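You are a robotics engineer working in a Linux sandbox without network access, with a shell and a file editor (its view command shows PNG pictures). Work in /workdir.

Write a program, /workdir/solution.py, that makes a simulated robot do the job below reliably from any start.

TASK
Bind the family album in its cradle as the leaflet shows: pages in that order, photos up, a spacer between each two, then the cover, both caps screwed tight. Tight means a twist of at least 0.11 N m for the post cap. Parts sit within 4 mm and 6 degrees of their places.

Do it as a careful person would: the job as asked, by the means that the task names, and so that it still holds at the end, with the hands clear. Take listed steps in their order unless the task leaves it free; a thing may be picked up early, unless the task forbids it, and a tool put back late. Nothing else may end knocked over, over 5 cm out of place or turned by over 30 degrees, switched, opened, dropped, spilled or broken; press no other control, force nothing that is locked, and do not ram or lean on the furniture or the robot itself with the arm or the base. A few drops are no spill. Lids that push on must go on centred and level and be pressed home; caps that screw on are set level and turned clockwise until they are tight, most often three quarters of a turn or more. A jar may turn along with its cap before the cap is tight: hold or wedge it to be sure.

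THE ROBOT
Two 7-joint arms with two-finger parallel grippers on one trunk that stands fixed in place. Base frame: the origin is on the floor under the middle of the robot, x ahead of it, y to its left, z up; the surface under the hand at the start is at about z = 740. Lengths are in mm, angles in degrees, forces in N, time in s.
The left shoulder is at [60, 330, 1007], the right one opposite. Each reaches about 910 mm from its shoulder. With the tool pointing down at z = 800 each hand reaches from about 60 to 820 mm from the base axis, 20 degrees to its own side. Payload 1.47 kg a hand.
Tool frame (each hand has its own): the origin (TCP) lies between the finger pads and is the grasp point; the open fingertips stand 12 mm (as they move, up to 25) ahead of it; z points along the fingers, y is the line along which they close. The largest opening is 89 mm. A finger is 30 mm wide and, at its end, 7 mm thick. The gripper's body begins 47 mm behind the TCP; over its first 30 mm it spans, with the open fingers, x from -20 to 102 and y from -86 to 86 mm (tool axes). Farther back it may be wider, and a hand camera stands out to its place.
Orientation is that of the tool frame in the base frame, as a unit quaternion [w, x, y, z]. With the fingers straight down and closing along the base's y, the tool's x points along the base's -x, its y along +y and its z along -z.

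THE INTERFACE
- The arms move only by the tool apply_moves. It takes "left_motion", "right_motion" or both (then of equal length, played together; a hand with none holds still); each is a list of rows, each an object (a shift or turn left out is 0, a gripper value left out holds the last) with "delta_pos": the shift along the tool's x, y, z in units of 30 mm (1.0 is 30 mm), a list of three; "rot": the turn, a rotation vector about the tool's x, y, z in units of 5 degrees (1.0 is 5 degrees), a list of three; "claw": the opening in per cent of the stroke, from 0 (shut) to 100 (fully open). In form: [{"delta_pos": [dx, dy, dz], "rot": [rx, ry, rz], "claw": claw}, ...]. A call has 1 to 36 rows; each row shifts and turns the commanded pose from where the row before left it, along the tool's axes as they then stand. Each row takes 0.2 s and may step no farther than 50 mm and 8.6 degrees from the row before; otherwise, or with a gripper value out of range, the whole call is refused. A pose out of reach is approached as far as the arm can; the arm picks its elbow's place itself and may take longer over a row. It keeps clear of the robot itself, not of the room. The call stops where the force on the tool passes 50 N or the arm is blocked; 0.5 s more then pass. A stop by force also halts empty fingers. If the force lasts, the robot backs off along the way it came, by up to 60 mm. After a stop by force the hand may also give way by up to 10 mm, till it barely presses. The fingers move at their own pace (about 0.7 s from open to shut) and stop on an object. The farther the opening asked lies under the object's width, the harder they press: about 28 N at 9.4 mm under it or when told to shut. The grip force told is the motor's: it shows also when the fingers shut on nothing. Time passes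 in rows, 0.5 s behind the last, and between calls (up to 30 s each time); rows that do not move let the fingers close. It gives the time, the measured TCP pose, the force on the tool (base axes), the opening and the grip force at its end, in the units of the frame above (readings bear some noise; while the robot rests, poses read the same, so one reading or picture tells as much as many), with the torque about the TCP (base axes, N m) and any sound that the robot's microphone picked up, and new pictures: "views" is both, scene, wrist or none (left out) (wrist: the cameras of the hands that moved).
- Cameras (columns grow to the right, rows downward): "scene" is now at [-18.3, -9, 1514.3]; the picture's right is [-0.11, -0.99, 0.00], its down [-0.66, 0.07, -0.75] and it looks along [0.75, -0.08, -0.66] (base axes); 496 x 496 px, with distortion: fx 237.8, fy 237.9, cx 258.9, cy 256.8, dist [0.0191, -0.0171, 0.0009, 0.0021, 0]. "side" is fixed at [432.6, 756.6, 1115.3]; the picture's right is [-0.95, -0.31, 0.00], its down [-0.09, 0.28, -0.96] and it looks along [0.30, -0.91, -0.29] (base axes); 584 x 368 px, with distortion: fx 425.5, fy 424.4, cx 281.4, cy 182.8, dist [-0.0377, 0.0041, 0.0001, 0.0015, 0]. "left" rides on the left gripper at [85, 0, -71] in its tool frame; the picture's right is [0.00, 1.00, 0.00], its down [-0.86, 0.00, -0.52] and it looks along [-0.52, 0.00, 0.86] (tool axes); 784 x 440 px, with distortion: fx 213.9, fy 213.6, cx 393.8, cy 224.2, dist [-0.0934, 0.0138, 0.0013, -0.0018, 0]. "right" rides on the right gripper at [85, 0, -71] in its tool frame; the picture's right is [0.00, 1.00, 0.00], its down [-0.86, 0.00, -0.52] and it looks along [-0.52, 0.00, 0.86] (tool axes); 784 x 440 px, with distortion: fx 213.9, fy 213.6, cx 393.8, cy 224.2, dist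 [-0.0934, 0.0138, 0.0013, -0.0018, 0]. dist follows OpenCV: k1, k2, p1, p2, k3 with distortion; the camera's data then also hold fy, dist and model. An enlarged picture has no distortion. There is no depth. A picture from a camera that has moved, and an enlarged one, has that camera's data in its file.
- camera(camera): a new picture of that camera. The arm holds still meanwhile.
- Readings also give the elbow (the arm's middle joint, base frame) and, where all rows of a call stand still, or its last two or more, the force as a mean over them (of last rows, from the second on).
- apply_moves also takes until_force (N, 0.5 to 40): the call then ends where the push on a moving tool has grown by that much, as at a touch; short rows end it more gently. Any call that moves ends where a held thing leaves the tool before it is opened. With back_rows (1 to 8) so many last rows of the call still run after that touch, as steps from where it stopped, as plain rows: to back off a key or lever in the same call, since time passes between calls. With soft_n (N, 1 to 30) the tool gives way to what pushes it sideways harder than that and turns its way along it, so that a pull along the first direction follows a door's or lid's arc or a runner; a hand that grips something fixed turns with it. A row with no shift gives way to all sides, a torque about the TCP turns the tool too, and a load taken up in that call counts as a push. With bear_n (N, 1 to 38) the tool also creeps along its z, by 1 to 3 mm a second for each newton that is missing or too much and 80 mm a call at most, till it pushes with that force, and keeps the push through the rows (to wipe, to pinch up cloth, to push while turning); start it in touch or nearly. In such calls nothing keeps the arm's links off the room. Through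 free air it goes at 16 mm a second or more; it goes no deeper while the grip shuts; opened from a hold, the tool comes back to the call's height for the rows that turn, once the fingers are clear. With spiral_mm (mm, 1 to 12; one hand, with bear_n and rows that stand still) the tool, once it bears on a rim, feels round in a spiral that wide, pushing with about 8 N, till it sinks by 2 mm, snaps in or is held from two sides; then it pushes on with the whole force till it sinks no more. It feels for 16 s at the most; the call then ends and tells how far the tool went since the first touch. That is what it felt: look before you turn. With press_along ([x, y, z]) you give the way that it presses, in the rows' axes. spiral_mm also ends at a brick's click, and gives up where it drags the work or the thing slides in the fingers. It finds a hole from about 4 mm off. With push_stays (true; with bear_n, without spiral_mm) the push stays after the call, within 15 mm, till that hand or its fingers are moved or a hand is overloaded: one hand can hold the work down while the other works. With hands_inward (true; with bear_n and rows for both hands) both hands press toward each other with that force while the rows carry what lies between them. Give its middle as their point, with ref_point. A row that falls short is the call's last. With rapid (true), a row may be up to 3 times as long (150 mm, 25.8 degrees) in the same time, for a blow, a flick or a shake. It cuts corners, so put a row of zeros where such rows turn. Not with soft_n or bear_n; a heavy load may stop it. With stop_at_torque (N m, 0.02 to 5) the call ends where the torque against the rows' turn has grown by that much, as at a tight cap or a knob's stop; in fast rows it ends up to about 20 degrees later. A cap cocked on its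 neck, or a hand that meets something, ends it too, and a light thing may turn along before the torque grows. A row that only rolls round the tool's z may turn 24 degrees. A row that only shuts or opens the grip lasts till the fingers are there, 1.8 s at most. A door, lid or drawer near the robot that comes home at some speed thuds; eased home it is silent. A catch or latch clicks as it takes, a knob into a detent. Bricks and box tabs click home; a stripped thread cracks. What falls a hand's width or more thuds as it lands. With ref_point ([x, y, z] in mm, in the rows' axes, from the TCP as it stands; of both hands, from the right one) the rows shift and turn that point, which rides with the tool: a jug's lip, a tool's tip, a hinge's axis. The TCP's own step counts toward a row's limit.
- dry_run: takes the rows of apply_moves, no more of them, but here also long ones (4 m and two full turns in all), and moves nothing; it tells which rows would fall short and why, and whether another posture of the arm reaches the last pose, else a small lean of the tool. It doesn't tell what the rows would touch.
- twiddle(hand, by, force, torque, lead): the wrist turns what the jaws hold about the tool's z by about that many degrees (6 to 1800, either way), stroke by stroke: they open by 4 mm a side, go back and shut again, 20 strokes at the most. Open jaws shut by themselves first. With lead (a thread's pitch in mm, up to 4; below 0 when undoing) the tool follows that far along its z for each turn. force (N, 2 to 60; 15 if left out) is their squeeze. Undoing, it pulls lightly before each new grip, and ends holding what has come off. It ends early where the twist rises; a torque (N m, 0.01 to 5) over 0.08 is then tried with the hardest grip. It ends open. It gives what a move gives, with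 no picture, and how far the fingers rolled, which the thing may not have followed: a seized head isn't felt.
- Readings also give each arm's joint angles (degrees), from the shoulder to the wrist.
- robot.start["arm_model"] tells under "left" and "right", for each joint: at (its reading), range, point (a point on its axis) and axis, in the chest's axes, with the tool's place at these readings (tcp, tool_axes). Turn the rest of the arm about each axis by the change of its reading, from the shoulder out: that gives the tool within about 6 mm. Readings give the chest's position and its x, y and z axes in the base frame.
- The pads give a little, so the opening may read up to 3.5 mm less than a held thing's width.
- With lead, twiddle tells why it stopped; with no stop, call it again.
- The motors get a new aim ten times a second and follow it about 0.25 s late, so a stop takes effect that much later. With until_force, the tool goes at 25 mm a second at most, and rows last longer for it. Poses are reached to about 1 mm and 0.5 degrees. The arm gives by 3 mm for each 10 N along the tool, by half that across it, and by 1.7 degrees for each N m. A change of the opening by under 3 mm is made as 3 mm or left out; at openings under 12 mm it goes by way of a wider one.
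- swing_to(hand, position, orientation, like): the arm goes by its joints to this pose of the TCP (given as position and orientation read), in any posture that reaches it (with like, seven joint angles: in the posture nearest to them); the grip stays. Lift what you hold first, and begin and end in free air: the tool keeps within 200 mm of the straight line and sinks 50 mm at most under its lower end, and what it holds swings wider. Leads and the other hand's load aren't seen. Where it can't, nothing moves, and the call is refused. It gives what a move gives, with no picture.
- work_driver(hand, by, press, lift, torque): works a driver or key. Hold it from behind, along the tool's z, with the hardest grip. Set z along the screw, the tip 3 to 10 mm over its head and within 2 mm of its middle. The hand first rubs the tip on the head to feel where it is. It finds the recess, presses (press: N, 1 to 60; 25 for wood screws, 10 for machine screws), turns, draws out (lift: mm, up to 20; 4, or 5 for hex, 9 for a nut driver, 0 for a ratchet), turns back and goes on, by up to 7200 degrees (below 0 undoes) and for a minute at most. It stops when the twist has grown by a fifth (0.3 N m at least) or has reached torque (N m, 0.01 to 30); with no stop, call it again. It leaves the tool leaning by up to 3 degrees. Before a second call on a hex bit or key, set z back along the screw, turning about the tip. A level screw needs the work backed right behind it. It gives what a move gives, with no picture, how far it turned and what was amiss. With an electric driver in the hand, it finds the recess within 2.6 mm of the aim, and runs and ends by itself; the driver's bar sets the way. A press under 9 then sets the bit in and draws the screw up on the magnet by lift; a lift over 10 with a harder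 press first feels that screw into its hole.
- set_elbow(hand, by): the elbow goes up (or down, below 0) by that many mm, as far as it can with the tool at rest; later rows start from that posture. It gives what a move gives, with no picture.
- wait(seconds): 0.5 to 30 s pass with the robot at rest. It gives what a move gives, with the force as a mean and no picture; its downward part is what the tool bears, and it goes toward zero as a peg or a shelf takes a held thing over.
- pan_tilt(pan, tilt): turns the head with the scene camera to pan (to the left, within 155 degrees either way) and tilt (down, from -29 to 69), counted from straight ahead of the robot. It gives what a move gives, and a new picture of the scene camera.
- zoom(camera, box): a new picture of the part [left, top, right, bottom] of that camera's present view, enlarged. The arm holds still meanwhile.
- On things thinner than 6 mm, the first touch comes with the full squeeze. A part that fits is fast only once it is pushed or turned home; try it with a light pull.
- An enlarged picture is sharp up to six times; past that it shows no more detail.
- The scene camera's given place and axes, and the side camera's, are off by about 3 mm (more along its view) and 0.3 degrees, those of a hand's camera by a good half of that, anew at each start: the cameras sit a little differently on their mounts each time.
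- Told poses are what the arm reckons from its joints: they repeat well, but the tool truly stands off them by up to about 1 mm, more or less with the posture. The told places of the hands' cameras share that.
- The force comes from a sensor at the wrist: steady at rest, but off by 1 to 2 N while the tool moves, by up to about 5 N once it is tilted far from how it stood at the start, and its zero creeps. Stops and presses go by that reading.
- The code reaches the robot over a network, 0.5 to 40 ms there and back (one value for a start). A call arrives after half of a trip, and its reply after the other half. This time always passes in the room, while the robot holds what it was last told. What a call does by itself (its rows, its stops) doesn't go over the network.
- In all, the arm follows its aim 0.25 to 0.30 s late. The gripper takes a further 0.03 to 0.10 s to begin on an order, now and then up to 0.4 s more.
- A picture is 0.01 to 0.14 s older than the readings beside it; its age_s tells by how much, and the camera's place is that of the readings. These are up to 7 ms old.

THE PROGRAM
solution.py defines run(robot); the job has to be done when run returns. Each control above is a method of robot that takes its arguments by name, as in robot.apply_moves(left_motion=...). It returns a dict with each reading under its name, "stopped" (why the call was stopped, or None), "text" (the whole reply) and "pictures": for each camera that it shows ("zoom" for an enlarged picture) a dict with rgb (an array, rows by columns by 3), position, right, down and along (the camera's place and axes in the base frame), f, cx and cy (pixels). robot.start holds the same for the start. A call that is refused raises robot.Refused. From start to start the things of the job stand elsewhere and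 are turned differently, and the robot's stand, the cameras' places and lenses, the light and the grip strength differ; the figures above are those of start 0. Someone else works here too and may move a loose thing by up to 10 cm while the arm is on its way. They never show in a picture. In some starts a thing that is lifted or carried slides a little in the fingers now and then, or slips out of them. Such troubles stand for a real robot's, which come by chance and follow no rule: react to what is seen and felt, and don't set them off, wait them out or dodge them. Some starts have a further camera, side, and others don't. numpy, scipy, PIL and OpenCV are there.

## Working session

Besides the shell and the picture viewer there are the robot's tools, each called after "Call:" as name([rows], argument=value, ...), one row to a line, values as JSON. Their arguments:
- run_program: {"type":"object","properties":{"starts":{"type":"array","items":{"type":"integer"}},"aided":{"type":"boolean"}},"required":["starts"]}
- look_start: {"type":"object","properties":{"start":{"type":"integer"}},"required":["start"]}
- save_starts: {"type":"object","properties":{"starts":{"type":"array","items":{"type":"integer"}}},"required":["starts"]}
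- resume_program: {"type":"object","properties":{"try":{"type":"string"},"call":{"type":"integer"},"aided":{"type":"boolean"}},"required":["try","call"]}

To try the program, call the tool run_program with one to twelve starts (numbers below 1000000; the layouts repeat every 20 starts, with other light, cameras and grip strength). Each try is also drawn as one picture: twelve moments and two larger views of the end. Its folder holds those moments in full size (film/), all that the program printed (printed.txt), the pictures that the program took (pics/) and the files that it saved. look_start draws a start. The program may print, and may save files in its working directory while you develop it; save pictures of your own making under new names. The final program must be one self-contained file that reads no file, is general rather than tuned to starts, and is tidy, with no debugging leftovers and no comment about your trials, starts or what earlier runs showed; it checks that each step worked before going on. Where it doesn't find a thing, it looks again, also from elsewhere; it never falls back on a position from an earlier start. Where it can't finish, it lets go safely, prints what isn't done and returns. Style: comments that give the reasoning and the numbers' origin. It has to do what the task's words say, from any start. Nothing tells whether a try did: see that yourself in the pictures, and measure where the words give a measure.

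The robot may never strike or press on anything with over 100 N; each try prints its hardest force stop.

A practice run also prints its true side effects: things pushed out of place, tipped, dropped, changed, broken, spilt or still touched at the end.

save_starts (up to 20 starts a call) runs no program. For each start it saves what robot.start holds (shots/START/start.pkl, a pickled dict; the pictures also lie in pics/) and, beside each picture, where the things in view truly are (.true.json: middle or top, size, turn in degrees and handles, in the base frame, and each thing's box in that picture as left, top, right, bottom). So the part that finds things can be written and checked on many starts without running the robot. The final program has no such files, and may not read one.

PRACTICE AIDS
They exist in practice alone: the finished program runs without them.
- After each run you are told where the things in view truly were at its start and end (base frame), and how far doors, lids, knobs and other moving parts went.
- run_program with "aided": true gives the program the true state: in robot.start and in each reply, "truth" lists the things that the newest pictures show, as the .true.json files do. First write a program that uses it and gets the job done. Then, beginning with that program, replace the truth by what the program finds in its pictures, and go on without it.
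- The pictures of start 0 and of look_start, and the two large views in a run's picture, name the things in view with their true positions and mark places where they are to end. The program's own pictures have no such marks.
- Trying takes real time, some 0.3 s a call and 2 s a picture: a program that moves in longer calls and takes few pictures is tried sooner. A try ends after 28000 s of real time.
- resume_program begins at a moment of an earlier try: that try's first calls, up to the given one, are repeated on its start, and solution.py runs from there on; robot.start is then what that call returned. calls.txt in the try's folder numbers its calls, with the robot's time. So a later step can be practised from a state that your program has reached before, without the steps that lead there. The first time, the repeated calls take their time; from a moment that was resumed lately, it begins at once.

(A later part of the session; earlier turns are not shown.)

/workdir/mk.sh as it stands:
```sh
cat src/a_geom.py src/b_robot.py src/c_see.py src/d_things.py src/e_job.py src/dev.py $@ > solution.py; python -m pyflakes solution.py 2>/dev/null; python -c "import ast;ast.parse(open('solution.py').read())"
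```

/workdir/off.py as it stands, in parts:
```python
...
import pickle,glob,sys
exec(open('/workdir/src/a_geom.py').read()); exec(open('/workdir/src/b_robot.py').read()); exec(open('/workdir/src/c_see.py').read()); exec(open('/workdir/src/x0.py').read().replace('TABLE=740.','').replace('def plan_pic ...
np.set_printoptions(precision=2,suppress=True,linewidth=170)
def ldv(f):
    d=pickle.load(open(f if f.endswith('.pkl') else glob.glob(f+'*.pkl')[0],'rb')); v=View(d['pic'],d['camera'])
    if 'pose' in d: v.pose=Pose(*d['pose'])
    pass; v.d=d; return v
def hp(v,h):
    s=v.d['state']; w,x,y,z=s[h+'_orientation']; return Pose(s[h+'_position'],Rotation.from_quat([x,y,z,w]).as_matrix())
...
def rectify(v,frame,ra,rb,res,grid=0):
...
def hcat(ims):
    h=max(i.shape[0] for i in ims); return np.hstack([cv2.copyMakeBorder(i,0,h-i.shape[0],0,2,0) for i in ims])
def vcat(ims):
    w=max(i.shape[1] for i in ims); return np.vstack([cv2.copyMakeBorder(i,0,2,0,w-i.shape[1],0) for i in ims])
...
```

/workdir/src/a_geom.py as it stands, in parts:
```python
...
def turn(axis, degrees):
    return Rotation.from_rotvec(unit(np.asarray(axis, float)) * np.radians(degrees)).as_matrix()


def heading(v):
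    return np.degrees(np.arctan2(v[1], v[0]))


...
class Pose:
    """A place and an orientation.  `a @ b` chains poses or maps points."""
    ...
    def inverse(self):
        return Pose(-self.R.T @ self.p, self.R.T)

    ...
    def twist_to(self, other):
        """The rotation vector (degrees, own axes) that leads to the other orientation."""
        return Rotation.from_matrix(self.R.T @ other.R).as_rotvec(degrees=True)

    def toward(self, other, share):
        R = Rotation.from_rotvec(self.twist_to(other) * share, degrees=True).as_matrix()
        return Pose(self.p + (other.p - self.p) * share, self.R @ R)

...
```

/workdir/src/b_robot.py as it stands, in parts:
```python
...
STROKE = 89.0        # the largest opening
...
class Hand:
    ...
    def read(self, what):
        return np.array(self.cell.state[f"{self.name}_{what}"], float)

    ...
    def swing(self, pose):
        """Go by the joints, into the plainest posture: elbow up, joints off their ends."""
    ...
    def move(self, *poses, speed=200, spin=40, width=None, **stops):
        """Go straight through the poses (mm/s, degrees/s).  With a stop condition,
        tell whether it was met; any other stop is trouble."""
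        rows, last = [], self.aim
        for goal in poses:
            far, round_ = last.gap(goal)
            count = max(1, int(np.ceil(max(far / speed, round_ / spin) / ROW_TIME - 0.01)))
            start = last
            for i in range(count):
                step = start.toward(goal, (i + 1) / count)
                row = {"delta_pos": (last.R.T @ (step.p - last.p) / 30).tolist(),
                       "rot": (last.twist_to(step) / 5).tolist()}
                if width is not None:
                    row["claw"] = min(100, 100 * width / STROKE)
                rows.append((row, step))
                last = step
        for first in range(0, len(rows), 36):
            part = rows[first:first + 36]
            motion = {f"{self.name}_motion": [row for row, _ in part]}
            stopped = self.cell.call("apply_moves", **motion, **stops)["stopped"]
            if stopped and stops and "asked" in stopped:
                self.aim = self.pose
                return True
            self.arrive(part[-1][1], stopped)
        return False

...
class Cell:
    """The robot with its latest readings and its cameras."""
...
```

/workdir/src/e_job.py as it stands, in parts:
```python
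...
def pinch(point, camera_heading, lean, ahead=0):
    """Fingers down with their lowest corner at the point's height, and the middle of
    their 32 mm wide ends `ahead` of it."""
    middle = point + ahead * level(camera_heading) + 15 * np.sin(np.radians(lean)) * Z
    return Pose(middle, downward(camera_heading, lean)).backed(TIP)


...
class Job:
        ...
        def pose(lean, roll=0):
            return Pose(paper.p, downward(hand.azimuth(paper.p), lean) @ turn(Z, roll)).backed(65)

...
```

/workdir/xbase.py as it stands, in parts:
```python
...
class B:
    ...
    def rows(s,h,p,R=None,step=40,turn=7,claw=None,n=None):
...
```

View /workdir/v/a.png

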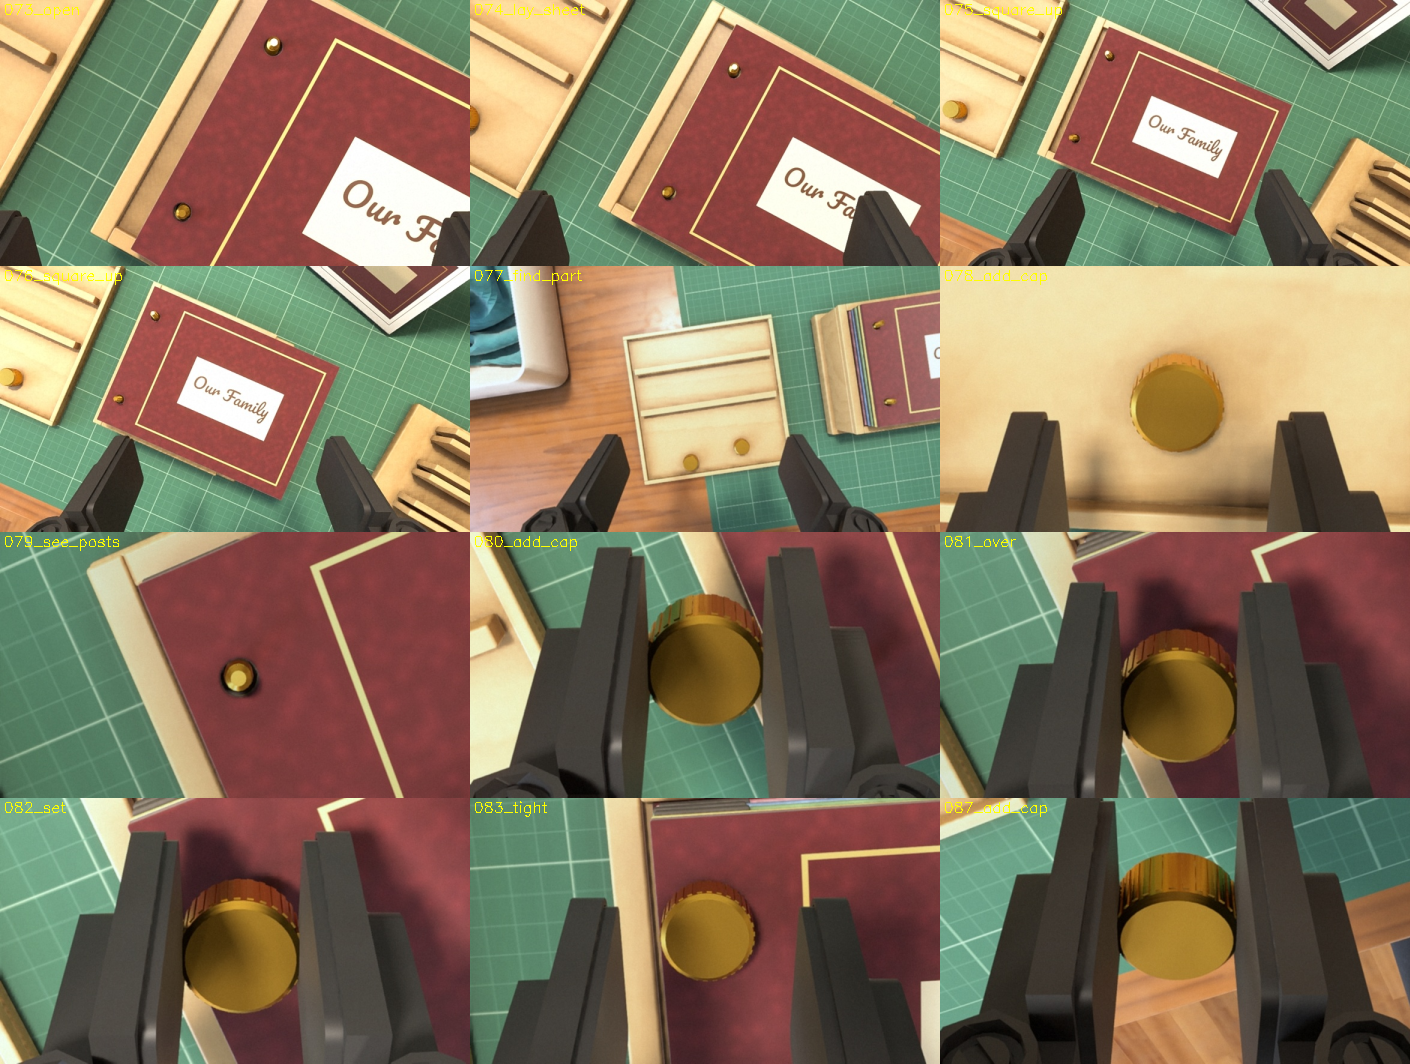

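Call:
run_program(starts=[0], aided=true)

```text
start 0: the program crashed; ended at 56 s after 13 calls; force stops 0; side effects: none; picture: runs/022_start0/film.png
truly, at the start (base frame, mm): album page middle [642.0, -303.0, 840.0], turned -7.0 degrees; spacer strip middle [722.0, 285.0, 756.0], turned -90.0 degrees; album page middle [725.0, -312.0, 840.0], turned -7.0 degrees; spacer strip middle [722.0, 230.0, 756.0], turned -90.0 degrees; album page middle [600.0, -298.0, 840.0], turned -7.0 degrees; spacer strip middle [722.0, 175.0, 756.0], turned -90.0 degrees; album page middle [685.0, -307.0, 840.0], turned -7.0 degrees; album cover middle [761.0, -316.0, 840.0], turned 173.0 degrees; post cap middle [621.0, 265.0, 750.0], turned 124.0 degrees; post cap middle [632.0, 195.0, 750.0], turned 90.0 degrees; page rack middle [678.0, -307.0, 758.0], turned -97.0 degrees; album back middle [710.0, -30.0, 800.0], turned -90.0 degrees; binding cradle middle [710.0, -30.0, 765.0], turned -90.0 degrees; binding tray middle [700.0, 230.0, 747.0], turned -90.0 degrees
truly, at the end (base frame, mm): album page middle [642.0, -303.0, 840.0], turned -7.0 degrees; spacer strip middle [722.0, 285.0, 756.0], turned -90.0 degrees; album page middle [725.0, -312.0, 840.0], turned -7.0 degrees; spacer strip middle [722.0, 230.0, 756.0], turned -90.0 degrees; album page middle [600.0, -298.0, 840.0], turned -7.0 degrees; spacer strip middle [722.0, 175.0, 756.0], turned -90.0 degrees; album page middle [685.0, -307.0, 840.0], turned -7.0 degrees; album cover middle [761.0, -316.0, 840.0], turned 173.0 degrees; post cap middle [621.0, 265.0, 750.0], turned 124.0 degrees; post cap middle [632.0, 195.0, 750.0], turned 90.0 degrees; album back middle [710.0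, -30.0, 800.0], turned -90.0 degrees; binding cradle middle [710.0, -30.0, 765.0], turned -90.0 degrees; binding tray middle [700.0, 230.0, 747.0], turned -90.0 degrees; album leaflet middle [1003.0, -6.0, 873.0], turned -107.0 degrees; page rack middle [678.0, -307.0, 758.0], turned -97.0 degrees
tiny 0.004 [3.03 0.34 1.  ]
tiny 0.0004 [-0.35 -0.28 -0.3 ]
Traceback (most recent call last):
  File "solution.py", line 1142, in run
    h.move(*stroke(-60,60),spin=43)
    ~~~~~~^^^^^^^^^^^^^^^^^^^^^^^^^
  File "solution.py", line 229, in move
    self.arrive(part[-1][1], stopped)
    ~~~~~~~~~~~^^^^^^^^^^^^^^^^^^^^^^
  File "solution.py", line 236, in arrive
    raise Trouble(f"the {self.name} hand did not get to {goal.p.round()}: "
<run_path>.Trouble: the left hand did not get to [677.  53. 924.]: 4 mm and 0 degrees short
```

```bash
cd /workdir; cat > src/x3.py <<'E'
def run(robot):
    cell=Cell(robot); h=cell.left
    def arrive(goal,stopped): h.aim=goal
    h.arrive=arrive
    ax=np.array([620,48,950.])
    for lean,rad,n in ((0,8,17),(0,30,17),(10,30,17),(0,8,31),(0,0,17)):
        def stroke(a,b): return [pinch(ax,-25+w,lean,rad) for w in np.linspace(a,b,n)]
        h.swing(stroke(-60,60)[0]); o=[]
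        for i in range(6):
            s=(-1)**i
            h.move(*stroke(-60*s,60*s)[1:],spin=43)
            o.append(np.r_[turn(Z,25)@(h.pose.p-h.aim.p),h.aim.twist_to(h.pose)[2]])
        print(lean,rad,n); print(np.array(o).T.round(1))
E
sh mk.sh src/x3.py
```

```text
(no output)
```

Call:
run_program(starts=[0], aided=true)

```text
start 0: the program ran to its end; ended at 136 s after 35 calls; force stops 0; side effects: none; picture: runs/023_start0/film.png
truly, at the start (base frame, mm): album page middle [642.0, -303.0, 840.0], turned -7.0 degrees; spacer strip middle [722.0, 285.0, 756.0], turned -90.0 degrees; album page middle [725.0, -312.0, 840.0], turned -7.0 degrees; spacer strip middle [722.0, 230.0, 756.0], turned -90.0 degrees; album page middle [600.0, -298.0, 840.0], turned -7.0 degrees; spacer strip middle [722.0, 175.0, 756.0], turned -90.0 degrees; album page middle [685.0, -307.0, 840.0], turned -7.0 degrees; album cover middle [761.0, -316.0, 840.0], turned 173.0 degrees; post cap middle [621.0, 265.0, 750.0], turned 124.0 degrees; post cap middle [632.0, 195.0, 750.0], turned 90.0 degrees; page rack middle [678.0, -307.0, 758.0], turned -97.0 degrees; album back middle [710.0, -30.0, 800.0], turned -90.0 degrees; binding cradle middle [710.0, -30.0, 765.0], turned -90.0 degrees; binding tray middle [700.0, 230.0, 747.0], turned -90.0 degrees
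truly, at the end (base frame, mm): album page middle [642.0, -303.0, 840.0], turned -7.0 degrees; spacer strip middle [722.0, 285.0, 756.0], turned -90.0 degrees; album page middle [725.0, -312.0, 840.0], turned -7.0 degrees; spacer strip middle [722.0, 230.0, 756.0], turned -90.0 degrees; album page middle [600.0, -298.0, 840.0], turned -7.0 degrees; spacer strip middle [722.0, 175.0, 756.0], turned -90.0 degrees; album page middle [685.0, -307.0, 840.0], turned -7.0 degrees; album cover middle [761.0, -316.0, 840.0], turned 173.0 degrees; post cap middle [621.0, 265.0, 750.0], turned 124.0 degrees; post cap middle [632.0, 195.0, 750.0], turned 90.0 degrees; album back middle [710.0, -30.0, 800.0], turned -90.0 degrees; binding cradle middle [710.0, -30.0, 765.0], turned -90.0 degrees; binding tray middle [700.0, 230.0, 747.0], turned -90.0 degrees; page rack middle [678.0, -307.0, 758.0], turned -97.0 degrees; album leaflet middle [1003.0, -6.0, 873.0], turned -107.0 degrees
0 8 17
[[-0.7 -0.8 -1.  -1.7 -2.4 -2.6]
 [-0.5 -0.2 -0.6  0.6 -0.8  0.3]
 [-0.6 -0.5  0.  -0.1 -0.4  0.2]
 [-0.2  0.2 -0.2  0.1  0.1  0.3]]
0 30 17
[[-0.4 -1.8 -2.  -2.  -3.5 -4. ]
 [-0.1 -0.1  0.3 -0.2 -0.1  0.4]
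 [ 0.1 -0.6 -0.1 -0.1  0.   0.2]
 [-0.   0.1 -0.2  0.1 -0.  -0.1]]
10 30 17
[[ 0.1  0.4  0.4  1.9  1.7  2.1]
 [ 0.  -0.  -0.1 -0.7  0.8  0.4]
 [-0.8 -0.5 -1.5 -2.4 -2.9 -3.8]
 [-0.1  0.3 -0.3 -0.  -0.1  0.1]]
0 8 31
[[ 0.2  1.1  1.5  1.9  3.   2.9]
 [ 1.6  0.2  0.6 -0.   1.   0.1]
 [-0.2 -0.5 -0.1  0.1  0.9  0.7]
 [-0.2  0.1  0.1  0.1 -0.2 -0.1]]
0 0 17
[[-0.2  0.   0.   0.2  0.2  0.1]
 [ 0.1  0.1 -0.5 -0.4 -0.   0.5]
 [ 0.1  0.6  0.2  0.5  0.2  0.4]
 [ 0.1  0.2  0.2  0.1  0.2  0.1]]
```

```bash
cd /workdir; python - <<'E'
s=open('src/b_robot.py').read()
old=s[s.index("                step = start.toward(goal, (i + 1) / count)"):s.index("        for first in range(0, len(rows), 36):")]
new='''                # The robot takes rows to a tenth of a mm and degree; the rest goes into the next.
                step = start.toward(goal, (i + 1) / count)
                shift, twist = (last.inverse() @ step.p).round(1), last.twist_to(step).round(1)
                last = last @ Pose(shift, Rotation.from_rotvec(twist, degrees=True).as_matrix())
                row = {"delta_pos": (shift / 30).tolist(), "rot": (twist / 5).tolist()}
                if width is not None:
                    row["claw"] = min(100, 100 * width / STROKE)
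                rows.append((row, last))
'''
s=s.replace(old,new)
open('src/b_robot.py','w').write(s)
s=open('src/x3.py').read().replace("(0,0,17))","(14,8,17))").replace("range(6)","range(8)")
open('src/x3.py','w').write(s)
E
sh mk.sh src/x3.py
cat > t7.py <<'E'
exec(open('off.py').read())
def DBG(*a): pass
import sys as _sys
ims=[]
for n,z in (('078',756),('085',756),('080',None),('081',None),('087',None),('083',819)):
    v=ldv('runs/021_start0/'+n); h=hp(v,'left'); c=v.d['points'].reshape(-1,3)[0].copy()
    if n=='081':
        v0=ldv('runs/021_start0/080'); c=h@(hp(v0,'left').inverse()@v0.d['points'])
    if z: c[2]=z
    f=Pose(c,turn(Z,heading(h.R[:,0])-90))
    ims.append(rectify(v,f,(-15,15),(-15,20),0.07,5))
    im=ims[-1]; cv2.circle(im,(int(15/.07),int(20/.07)),int(10/.07),(0,255,0),1)
cv2.imwrite('v/a.png',vcat([hcat(ims[:3]),hcat(ims[3:])]))
E
python t7.py
```

```text
(no output)
```

Call:
run_program(starts=[0], aided=true)

```text
start 0: the program ran to its end; ended at 181 s after 45 calls; force stops 0; side effects: none; picture: runs/024_start0/film.png
truly, at the start (base frame, mm): album page middle [642.0, -303.0, 840.0], turned -7.0 degrees; spacer strip middle [722.0, 285.0, 756.0], turned -90.0 degrees; album page middle [725.0, -312.0, 840.0], turned -7.0 degrees; spacer strip middle [722.0, 230.0, 756.0], turned -90.0 degrees; album page middle [600.0, -298.0, 840.0], turned -7.0 degrees; spacer strip middle [722.0, 175.0, 756.0], turned -90.0 degrees; album page middle [685.0, -307.0, 840.0], turned -7.0 degrees; album cover middle [761.0, -316.0, 840.0], turned 173.0 degrees; post cap middle [621.0, 265.0, 750.0], turned 124.0 degrees; post cap middle [632.0, 195.0, 750.0], turned 90.0 degrees; page rack middle [678.0, -307.0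, 758.0], turned -97.0 degrees; album back middle [710.0, -30.0, 800.0], turned -90.0 degrees; binding cradle middle [710.0, -30.0, 765.0], turned -90.0 degrees; binding tray middle [700.0, 230.0, 747.0], turned -90.0 degrees
truly, at the end (base frame, mm): album page middle [642.0, -303.0, 840.0], turned -7.0 degrees; spacer strip middle [722.0, 285.0, 756.0], turned -90.0 degrees; album page middle [725.0, -312.0, 840.0], turned -7.0 degrees; spacer strip middle [722.0, 230.0, 756.0], turned -90.0 degrees; album page middle [600.0, -298.0, 840.0], turned -7.0 degrees; spacer strip middle [722.0, 175.0, 756.0], turned -90.0 degrees; album page middle [685.0, -307.0, 840.0], turned -7.0 degrees; album cover middle [761.0, -316.0, 840.0], turned 173.0 degrees; post cap middle [621.0, 265.0, 750.0], turned 124.0 degrees; post cap middle [632.0, 195.0, 750.0], turned 90.0 degrees; album back middle [710.0, -30.0, 800.0], turned -90.0 degrees; binding cradle middle [710.0, -30.0, 765.0], turned -90.0 degrees; binding tray middle [700.0, 230.0, 747.0], turned -90.0 degrees; page rack middle [678.0, -307.0, 758.0], turned -97.0 degrees; album leaflet middle [1003.0, -6.0, 873.0], turned -107.0 degrees
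0 8 17
[[-0.2 -0.   0.3 -0.4  0.  -0.2  0.3  0.5]
 [ 0.1  0.  -0.4  0.3  0.  -0.2 -0.5  0.4]
 [ 0.5 -0.4 -0.3 -0.2  0.2  0.2  0.2  0. ]
 [-0.3  0.2 -0.3  0.1 -0.   0.1 -0.2 -0. ]]
0 30 17
[[ 0.4 -0.1 -0.3 -0.4  0.2 -0.1 -0.2 -0.3]
 [ 0.2 -0.5 -0.3  0.5  0.6  0.6 -0.2 -0.2]
 [ 0.6 -0.5 -0.2  0.4  0.2  0.2 -0.1  0.4]
 [-0.   0.1 -0.   0.1 -0.2  0.1 -0.3  0.2]]
10 30 17
[[-0.   0.  -0.3  0.1 -0.4 -0.1  0.1  0. ]
 [ 0.5 -0.1 -0.5 -0.3 -0.1 -0.1  0.4  0. ]
 [-0.6  0.3  0.6  0.3 -0.2  0.  -0.2  0.7]
 [-0.1  0.3  0.2  0.3 -0.1  0.1 -0.2 -0. ]]
0 8 31
[[-0.1 -0.1 -0.2 -0.4  0.2  0.4  0.2 -0.4]
 [ 0.2  0.3 -0.4  0.4  0.1  0.3 -0.2  0.1]
 [ 0.1 -0.3  0.3 -0.1 -0.2 -0.3  0.  -0.1]
 [-0.2 -0.1  0.1 -0.1  0.1  0.1 -0.2 -0.1]]
14 8 17
[[-0.   0.2 -0.4  0.  -0.6  0.1 -0.6 -0.1]
 [-0.1  0.1 -0.4 -0.3 -0.7 -0.2 -0.4  0.5]
 [-0.4  0.8  0.6  0.1  0.1  0.1  0.4  0.3]
 [-0.1 -0.   0.   0.  -0.1  0.  -0.3  0.1]]
```

View /workdir/v/a.png

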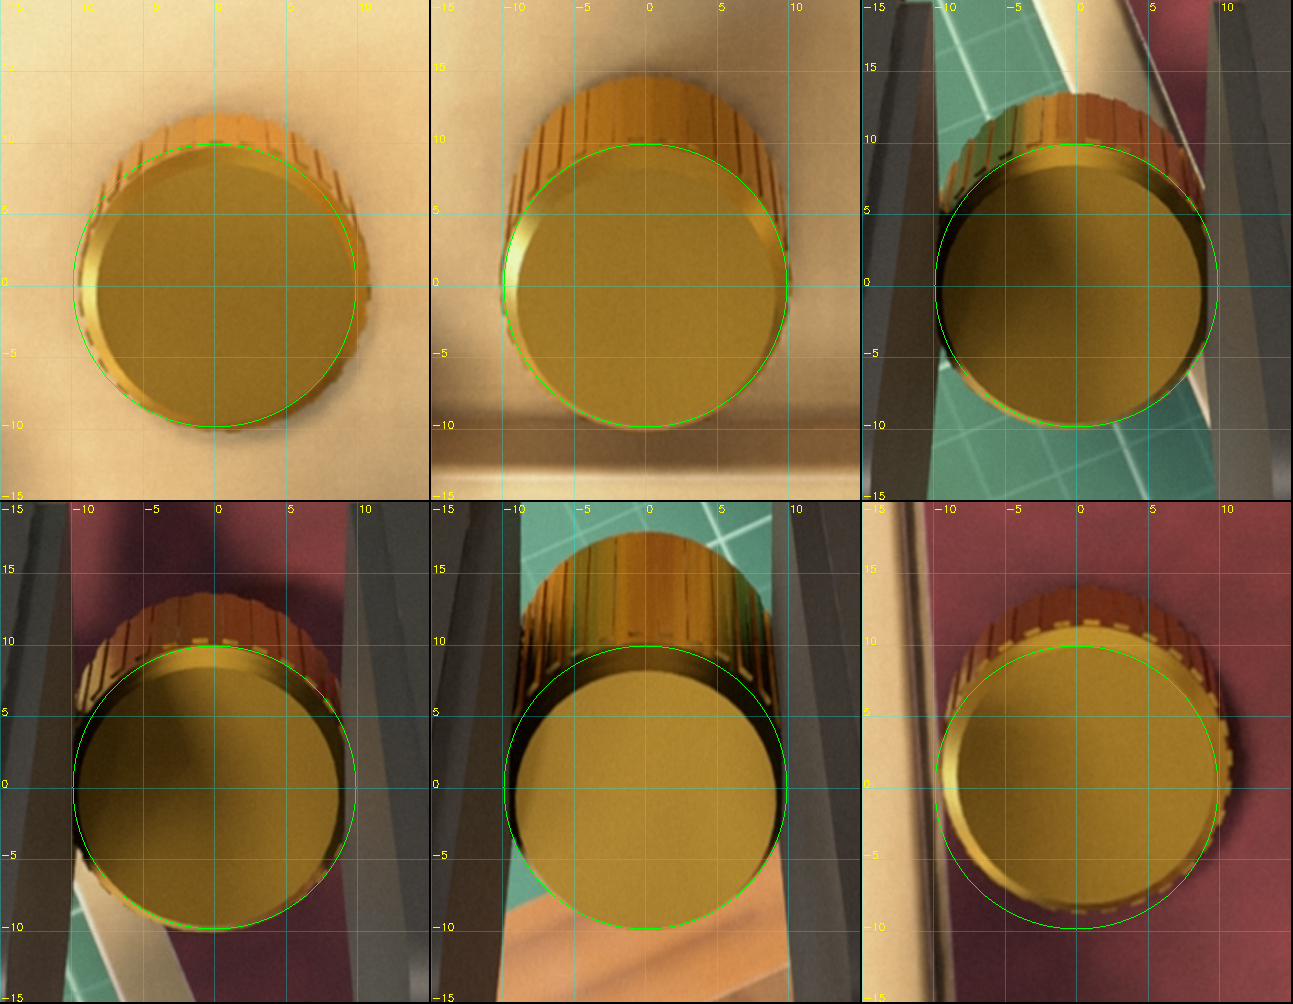

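```bash
cd /workdir && cat mk.sh && wc -l src/*.py && cat src/a_geom.py src/b_robot.py
```

```text
cat src/a_geom.py src/b_robot.py src/c_see.py src/d_things.py src/e_job.py src/dev.py $@ > solution.py; python -m pyflakes solution.py 2>/dev/null; python -c "import ast;ast.parse(open('solution.py').read())"
   97 src/a_geom.py
  230 src/b_robot.py
  121 src/c_see.py
  138 src/d_things.py
   30 src/dev.py
  512 src/e_job.py
    1 src/tab.py
   37 src/x0.py
   81 src/x1.py
   43 src/x2.py
   13 src/x3.py
 1303 total
"""Bind the family album: four pages with spacers between them, the cover, two caps.

The right hand lifts each sheet out of the rack from above and passes it to the left
hand, which lays it over the posts from the robot's side (the rack leaves no room for
a level right hand).  The right hand's camera lines holes and posts up meanwhile.
The left hand sets the spacers and the caps under its own camera.

Lengths are in mm and angles in degrees, in the base frame unless said otherwise.
"""
import copy
import itertools

import cv2
import numpy as np
from scipy.optimize import linear_sum_assignment, minimize
from scipy.spatial.transform import Rotation

X, Y, Z = np.eye(3)


class Trouble(Exception):
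    """A step did not work."""


class Lost(Trouble):
    """A part is no longer in the fingers."""


# ---------------------------------------------------------------- geometry

def unit(v):
    return v / np.linalg.norm(v, axis=-1, keepdims=True)


def turn(axis, degrees):
    return Rotation.from_rotvec(unit(np.asarray(axis, float)) * np.radians(degrees)).as_matrix()


def heading(v):
    return np.degrees(np.arctan2(v[1], v[0]))


def level(degrees):
    """The level unit vector with this heading."""
    return turn(Z, degrees) @ X


def axes(x, z):
    return np.column_stack([x, np.cross(z, x), z])


class Pose:
    """A place and an orientation.  `a @ b` chains poses or maps points."""

    def __init__(self, p, R=np.eye(3)):
        self.p, self.R = np.array(p, float), np.array(R, float)

    def __matmul__(self, other):
        if isinstance(other, Pose):
            return Pose(self.p + self.R @ other.p, self.R @ other.R)
        return np.asarray(other, float) @ self.R.T + self.p

    def inverse(self):
        return Pose(-self.R.T @ self.p, self.R.T)

    def shifted(self, by):
        return Pose(self.p + by, self.R)

    def at_height(self, z):
        return Pose([self.p[0], self.p[1], z], self.R)

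    def backed(self, by):
        """Moved back along its own z."""
        return self.shifted(-by * self.R[:, 2])

    def turned(self, axis, degrees, about=None):
        about = self.p if about is None else about
        R = turn(axis, degrees)
        return Pose(about + R @ (self.p - about), R @ self.R)

    def twist_to(self, other):
        """The rotation vector (degrees, own axes) that leads to the other orientation."""
        return Rotation.from_matrix(self.R.T @ other.R).as_rotvec(degrees=True)

    def toward(self, other, share):
        R = Rotation.from_rotvec(self.twist_to(other) * share, degrees=True).as_matrix()
        return Pose(self.p + (other.p - self.p) * share, self.R @ R)

    def gap(self, other):
        return np.linalg.norm(other.p - self.p), np.linalg.norm(self.twist_to(other))


def downward(camera_heading, lean=0):
    """Fingers down, the camera on the given side, the tips swung that way by `lean`."""
    x = level(camera_heading)
    return turn(np.cross(x, Z), lean) @ axes(x, -Z)


# ---------------------------------------------------------------- the robot

# Link lengths, read off robot.start["arm_model"] with all joints at zero: (along, across).
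UPPER_ARM, FOREARM, WRIST = (293.0, 52.5), (342.5, 77.5), (247.0, 76.0)
FULL_STRETCH = 645   # shoulder to wrist; the straight arm spans 648.8
EASY_STRETCH = 628   # up to here the elbow is bent enough to follow rows well
STROKE = 89.0        # the largest opening
TIP = 24.0           # nearly shut fingertips stand this far ahead of the TCP
ROW_TIME = 0.2
LENS = np.array([85.0, 0, -71])   # a hand's camera in the tool frame; it looks 31 degrees inward


class Hand:
    """One arm with its gripper.  Rows are relative, so it keeps the commanded pose."""

    def __init__(self, cell, name):
        self.cell, self.name = cell, name
        self.side = 1 if name == "right" else -1
        model = cell.state["arm_model"][name]
        self.low, self.high = np.array(model["range"]).T
        self.shoulder = np.array(cell.state["chest position"]) + model["point"][0]
        self.aim = self.pose
        self.mount_error = np.zeros(3)   # of its camera, in the tool's axes

    def read(self, what):
        return np.array(self.cell.state[f"{self.name}_{what}"], float)

    @property
    def pose(self):
        w, x, y, z = self.read("orientation")
        return Pose(self.read("position"), Rotation.from_quat([x, y, z, w]).as_matrix())

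    @property
    def width(self):
        return float(self.read("width"))

    def stretch(self, pose):
        """The least distance from shoulder to wrist with which a pose can be held."""
        d = pose.backed(WRIST[0]).p - self.shoulder
        along = d @ pose.R[:, 2]
        return np.hypot(along, np.sqrt(d @ d - along ** 2) - WRIST[1])

    def least_lean(self, *pose_makers):
        """The least lean with which all these poses (functions of it) are in easy reach."""
        leans = range(0, 37, 2)
        stretch = [max(self.stretch(make(lean)) for make in pose_makers) for lean in leans]
        return leans[np.argmin(np.maximum(stretch, EASY_STRETCH))]

    def azimuth(self, point):
        return heading(point - self.shoulder)

    def postures(self, pose):
        """All joint sets that reach a pose, with elbow and wrist places.

        The last joint fixes the wrist.  The forearm then has to be square to the sixth
        axis and at a known angle to the line from the shoulder, which leaves two ways.
        """
        def dot(a, b):
            return (a * b).sum(-1, keepdims=True)

        def angle(a, b, about):
            return np.arctan2(dot(np.cross(a, b), about), dot(a, b))

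        x, y, z = pose.R.T
        q7 = np.radians(np.arange(-174, 175, 3.0))[:, None]
        c, s = np.cos(q7 * self.side), np.sin(q7 * self.side)
        x6, y6 = s * y - c * x, -s * x - c * y
        wrist = pose.p - WRIST[0] * z + WRIST[1] * x6
        span = np.linalg.norm(wrist - self.shoulder, axis=1, keepdims=True)
        line = (wrist - self.shoulder) / span
        upper, fore = np.hypot(*UPPER_ARM), np.hypot(*FOREARM)
        found = []
        with np.errstate(invalid="ignore"):
            cone = (np.arccos((fore ** 2 + span ** 2 - upper ** 2) / (2 * fore * span))
                    + np.arctan2(FOREARM[1], FOREARM[0]))
            a, b = dot(line, z), dot(line, x6)
            for way, flip in itertools.product((1, -1), repeat=2):
                q6 = -np.arctan2(b, a) - way * np.arccos(np.cos(cone) / np.hypot(a, b))
                z5 = np.cos(q6) * z - np.sin(q6) * x6
                x4 = np.cos(cone) * unit(z5 - dot(z5, line) * line) - np.sin(cone) * line
                y4 = np.cross(z5, x4)
                elbow = wrist - FOREARM[0] * z5 + FOREARM[1] * x4
                up = unit(elbow - self.shoulder)
                z3 = (UPPER_ARM[0] * up - UPPER_ARM[1] * np.cross(y4, up)) / upper
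                q1 = np.arctan2(flip * z3[:, 1:2], flip * z3[:, :1])
                y2 = np.hstack([-np.sin(q1), np.cos(q1), 0 * q1])
                q = np.degrees(np.hstack([
                    self.side * q1, flip * np.arccos(z3[:, 2:]), self.side * angle(y2, y4, z3),
                    angle(z3, z5, y4) % (2 * np.pi), self.side * angle(y4, y6, z5),
                    (q6 + np.pi) % (2 * np.pi) - np.pi, q7]))
                found.append(np.hstack([q, elbow])[((q > self.low) & (q < self.high)).all(1)])
        found = np.vstack(found)
        return found[:, :7], found[:, 7:]

    def swing(self, pose):
        """Go by the joints, into the plainest posture: elbow up, joints off their ends."""
        q, elbow = self.postures(pose)
        if not len(q):
            raise Trouble(f"the {self.name} hand cannot reach {pose.p.round()}")
        room = np.minimum(q - self.low, self.high - q).min(1)
        # A sixth joint below zero would hang the wrist under a level tool.
        merit = np.minimum(room, 45) + elbow[:, 2] / 5 - np.abs(q[:, 2]) / 4 - 200 * (q[:, 5] < 10)
        x, y, z, w = Rotation.from_matrix(pose.R).as_quat()
        reply = self.cell.call("swing_to", hand=self.name, position=pose.p.tolist(),
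                               orientation=[w, x, y, z], like=q[np.argmax(merit)].tolist())
        self.arrive(pose, reply["stopped"])

    def move(self, *poses, speed=200, spin=40, width=None, **stops):
        """Go straight through the poses (mm/s, degrees/s).  With a stop condition,
        tell whether it was met; any other stop is trouble."""
        rows, last = [], self.aim
        for goal in poses:
            far, round_ = last.gap(goal)
            count = max(1, int(np.ceil(max(far / speed, round_ / spin) / ROW_TIME - 0.01)))
            start = last
            for i in range(count):
                # The robot takes rows to a tenth of a mm and degree; the rest goes into the next.
                step = start.toward(goal, (i + 1) / count)
                shift, twist = (last.inverse() @ step.p).round(1), last.twist_to(step).round(1)
                last = last @ Pose(shift, Rotation.from_rotvec(twist, degrees=True).as_matrix())
                row = {"delta_pos": (shift / 30).tolist(), "rot": (twist / 5).tolist()}
                if width is not None:
                    row["claw"] = min(100, 100 * width / STROKE)
                rows.append((row, last))
        for first in range(0, len(rows), 36):
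            part = rows[first:first + 36]
            motion = {f"{self.name}_motion": [row for row, _ in part]}
            stopped = self.cell.call("apply_moves", **motion, **stops)["stopped"]
            if stopped and stops and "asked" in stopped:
                self.aim = self.pose
                return True
            self.arrive(part[-1][1], stopped)
        return False

    def arrive(self, goal, stopped):
        far, round_ = self.pose.gap(goal)
        if stopped or far > 4 or round_ > 3:
            self.aim = self.pose
            raise Trouble(f"the {self.name} hand did not get to {goal.p.round()}: "
                          f"{stopped or f'{far:.0f} mm and {round_:.0f} degrees short'}")
        self.aim = goal

    def grip(self, width):
        self.move(self.aim, width=width)

    def rise(self, z):
        """Go up to a height, and in toward the shoulder where the reach asks for it."""
        goal = self.aim.at_height(max(z, self.aim.p[2]))
        for _ in range(30):
            if self.stretch(goal) > EASY_STRETCH:
                goal = goal.shifted(-10 * level(self.azimuth(goal.p)))
        self.move(goal)


def tones(rgb):
    """Brightness and two colour ratios, as logarithms: contrasts then hold in any light."""
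    r, g, b = np.moveaxis(np.log(rgb.astype(np.float32) + 16), -1, 0)
    return np.dstack([(r + g + b) / 3, r - g, g - b])


class View:
    """A picture with its camera's geometry."""

    def __init__(self, picture, camera):
        self.rgb, self.camera = picture["rgb"], camera
        self.tones = tones(self.rgb)
        self.pose = Pose(picture["position"],
                         np.column_stack([picture[k] for k in ("right", "down", "along")]))
        self.f = np.array([picture["f"], picture.get("fy", picture["f"])])
        self.centre = np.array([picture["cx"], picture["cy"]])
        self.dist = picture.get("dist")

    def project(self, points):
        q = (np.asarray(points, float) - self.pose.p) @ self.pose.R
        xy = q[..., :2] / np.maximum(q[..., 2:], 1)
        if self.dist is not None:
            # Only used to aim a zoom, so the radial terms are enough.
            r2 = np.minimum((xy ** 2).sum(-1, keepdims=True), 5)
            xy = xy * (1 + self.dist[0] * r2 + self.dist[1] * r2 ** 2)
        return self.centre + self.f * xy

    def scale(self, point):
        """Pixels to the mm at a point."""
        return self.f[0] / max((point - self.pose.p) @ self.pose.R[:, 2], 1)


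class Cell:
    """The robot with its latest readings and its cameras."""

    def __init__(self, robot):
        self.robot, self.state = robot, dict(robot.start)
        self.left, self.right = Hand(self, "left"), Hand(self, "right")
        self.hands = {"left": self.left, "right": self.right}
        self.cameras = {name: View(shot, name) for name, shot in robot.start["pictures"].items()}
        self.mounts = {name: hand.pose.inverse() @ self.cameras[name].pose
                       for name, hand in self.hands.items()}

    def call(self, control, **arguments):
        try:
            reply = getattr(self.robot, control)(**arguments)
        except self.robot.Refused as why:
            raise Trouble(f"{control} was refused: {why}") from None
        self.state.update(reply)
        return reply

    def turn_head(self, point):
        d = point - self.cameras["scene"].pose.p
        tilt = np.degrees(np.arctan2(-d[2], np.hypot(d[0], d[1])))
        reply = self.call("pan_tilt", pan=float(heading(d)), tilt=float(min(tilt, 68)))
        self.cameras["scene"] = View(reply["pictures"]["scene"], "scene")

    def look(self, camera, points, margin):
        """An enlarged picture that holds the points and a margin round them."""
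        whole = self.cameras[camera]
        if camera in self.hands:
            whole.pose = self.hands[camera].pose @ self.mounts[camera]
        ring = margin * np.array([level(a) for a in range(0, 360, 45)])
        pixels = whole.project((np.reshape(points, (-1, 1, 3)) + ring).reshape(-1, 3))
        size = np.array(whole.rgb.shape[1::-1])
        low, high = np.clip(pixels.min(0), 0, size), np.clip(pixels.max(0), 0, size)
        half = np.maximum(high - low, size / 6) / 2   # pictures are sharp up to six times
        middle = np.clip((low + high) / 2, half, size - half)
        box = np.round([*(middle - half), *(middle + half)]).astype(int).tolist()
        view = View(self.call("zoom", camera=camera, box=box)["pictures"]["zoom"], camera)
        if camera in self.hands:
            hand = self.hands[camera]
            view.pose = view.pose.shifted(hand.pose.R @ hand.mount_error)
        return view
```

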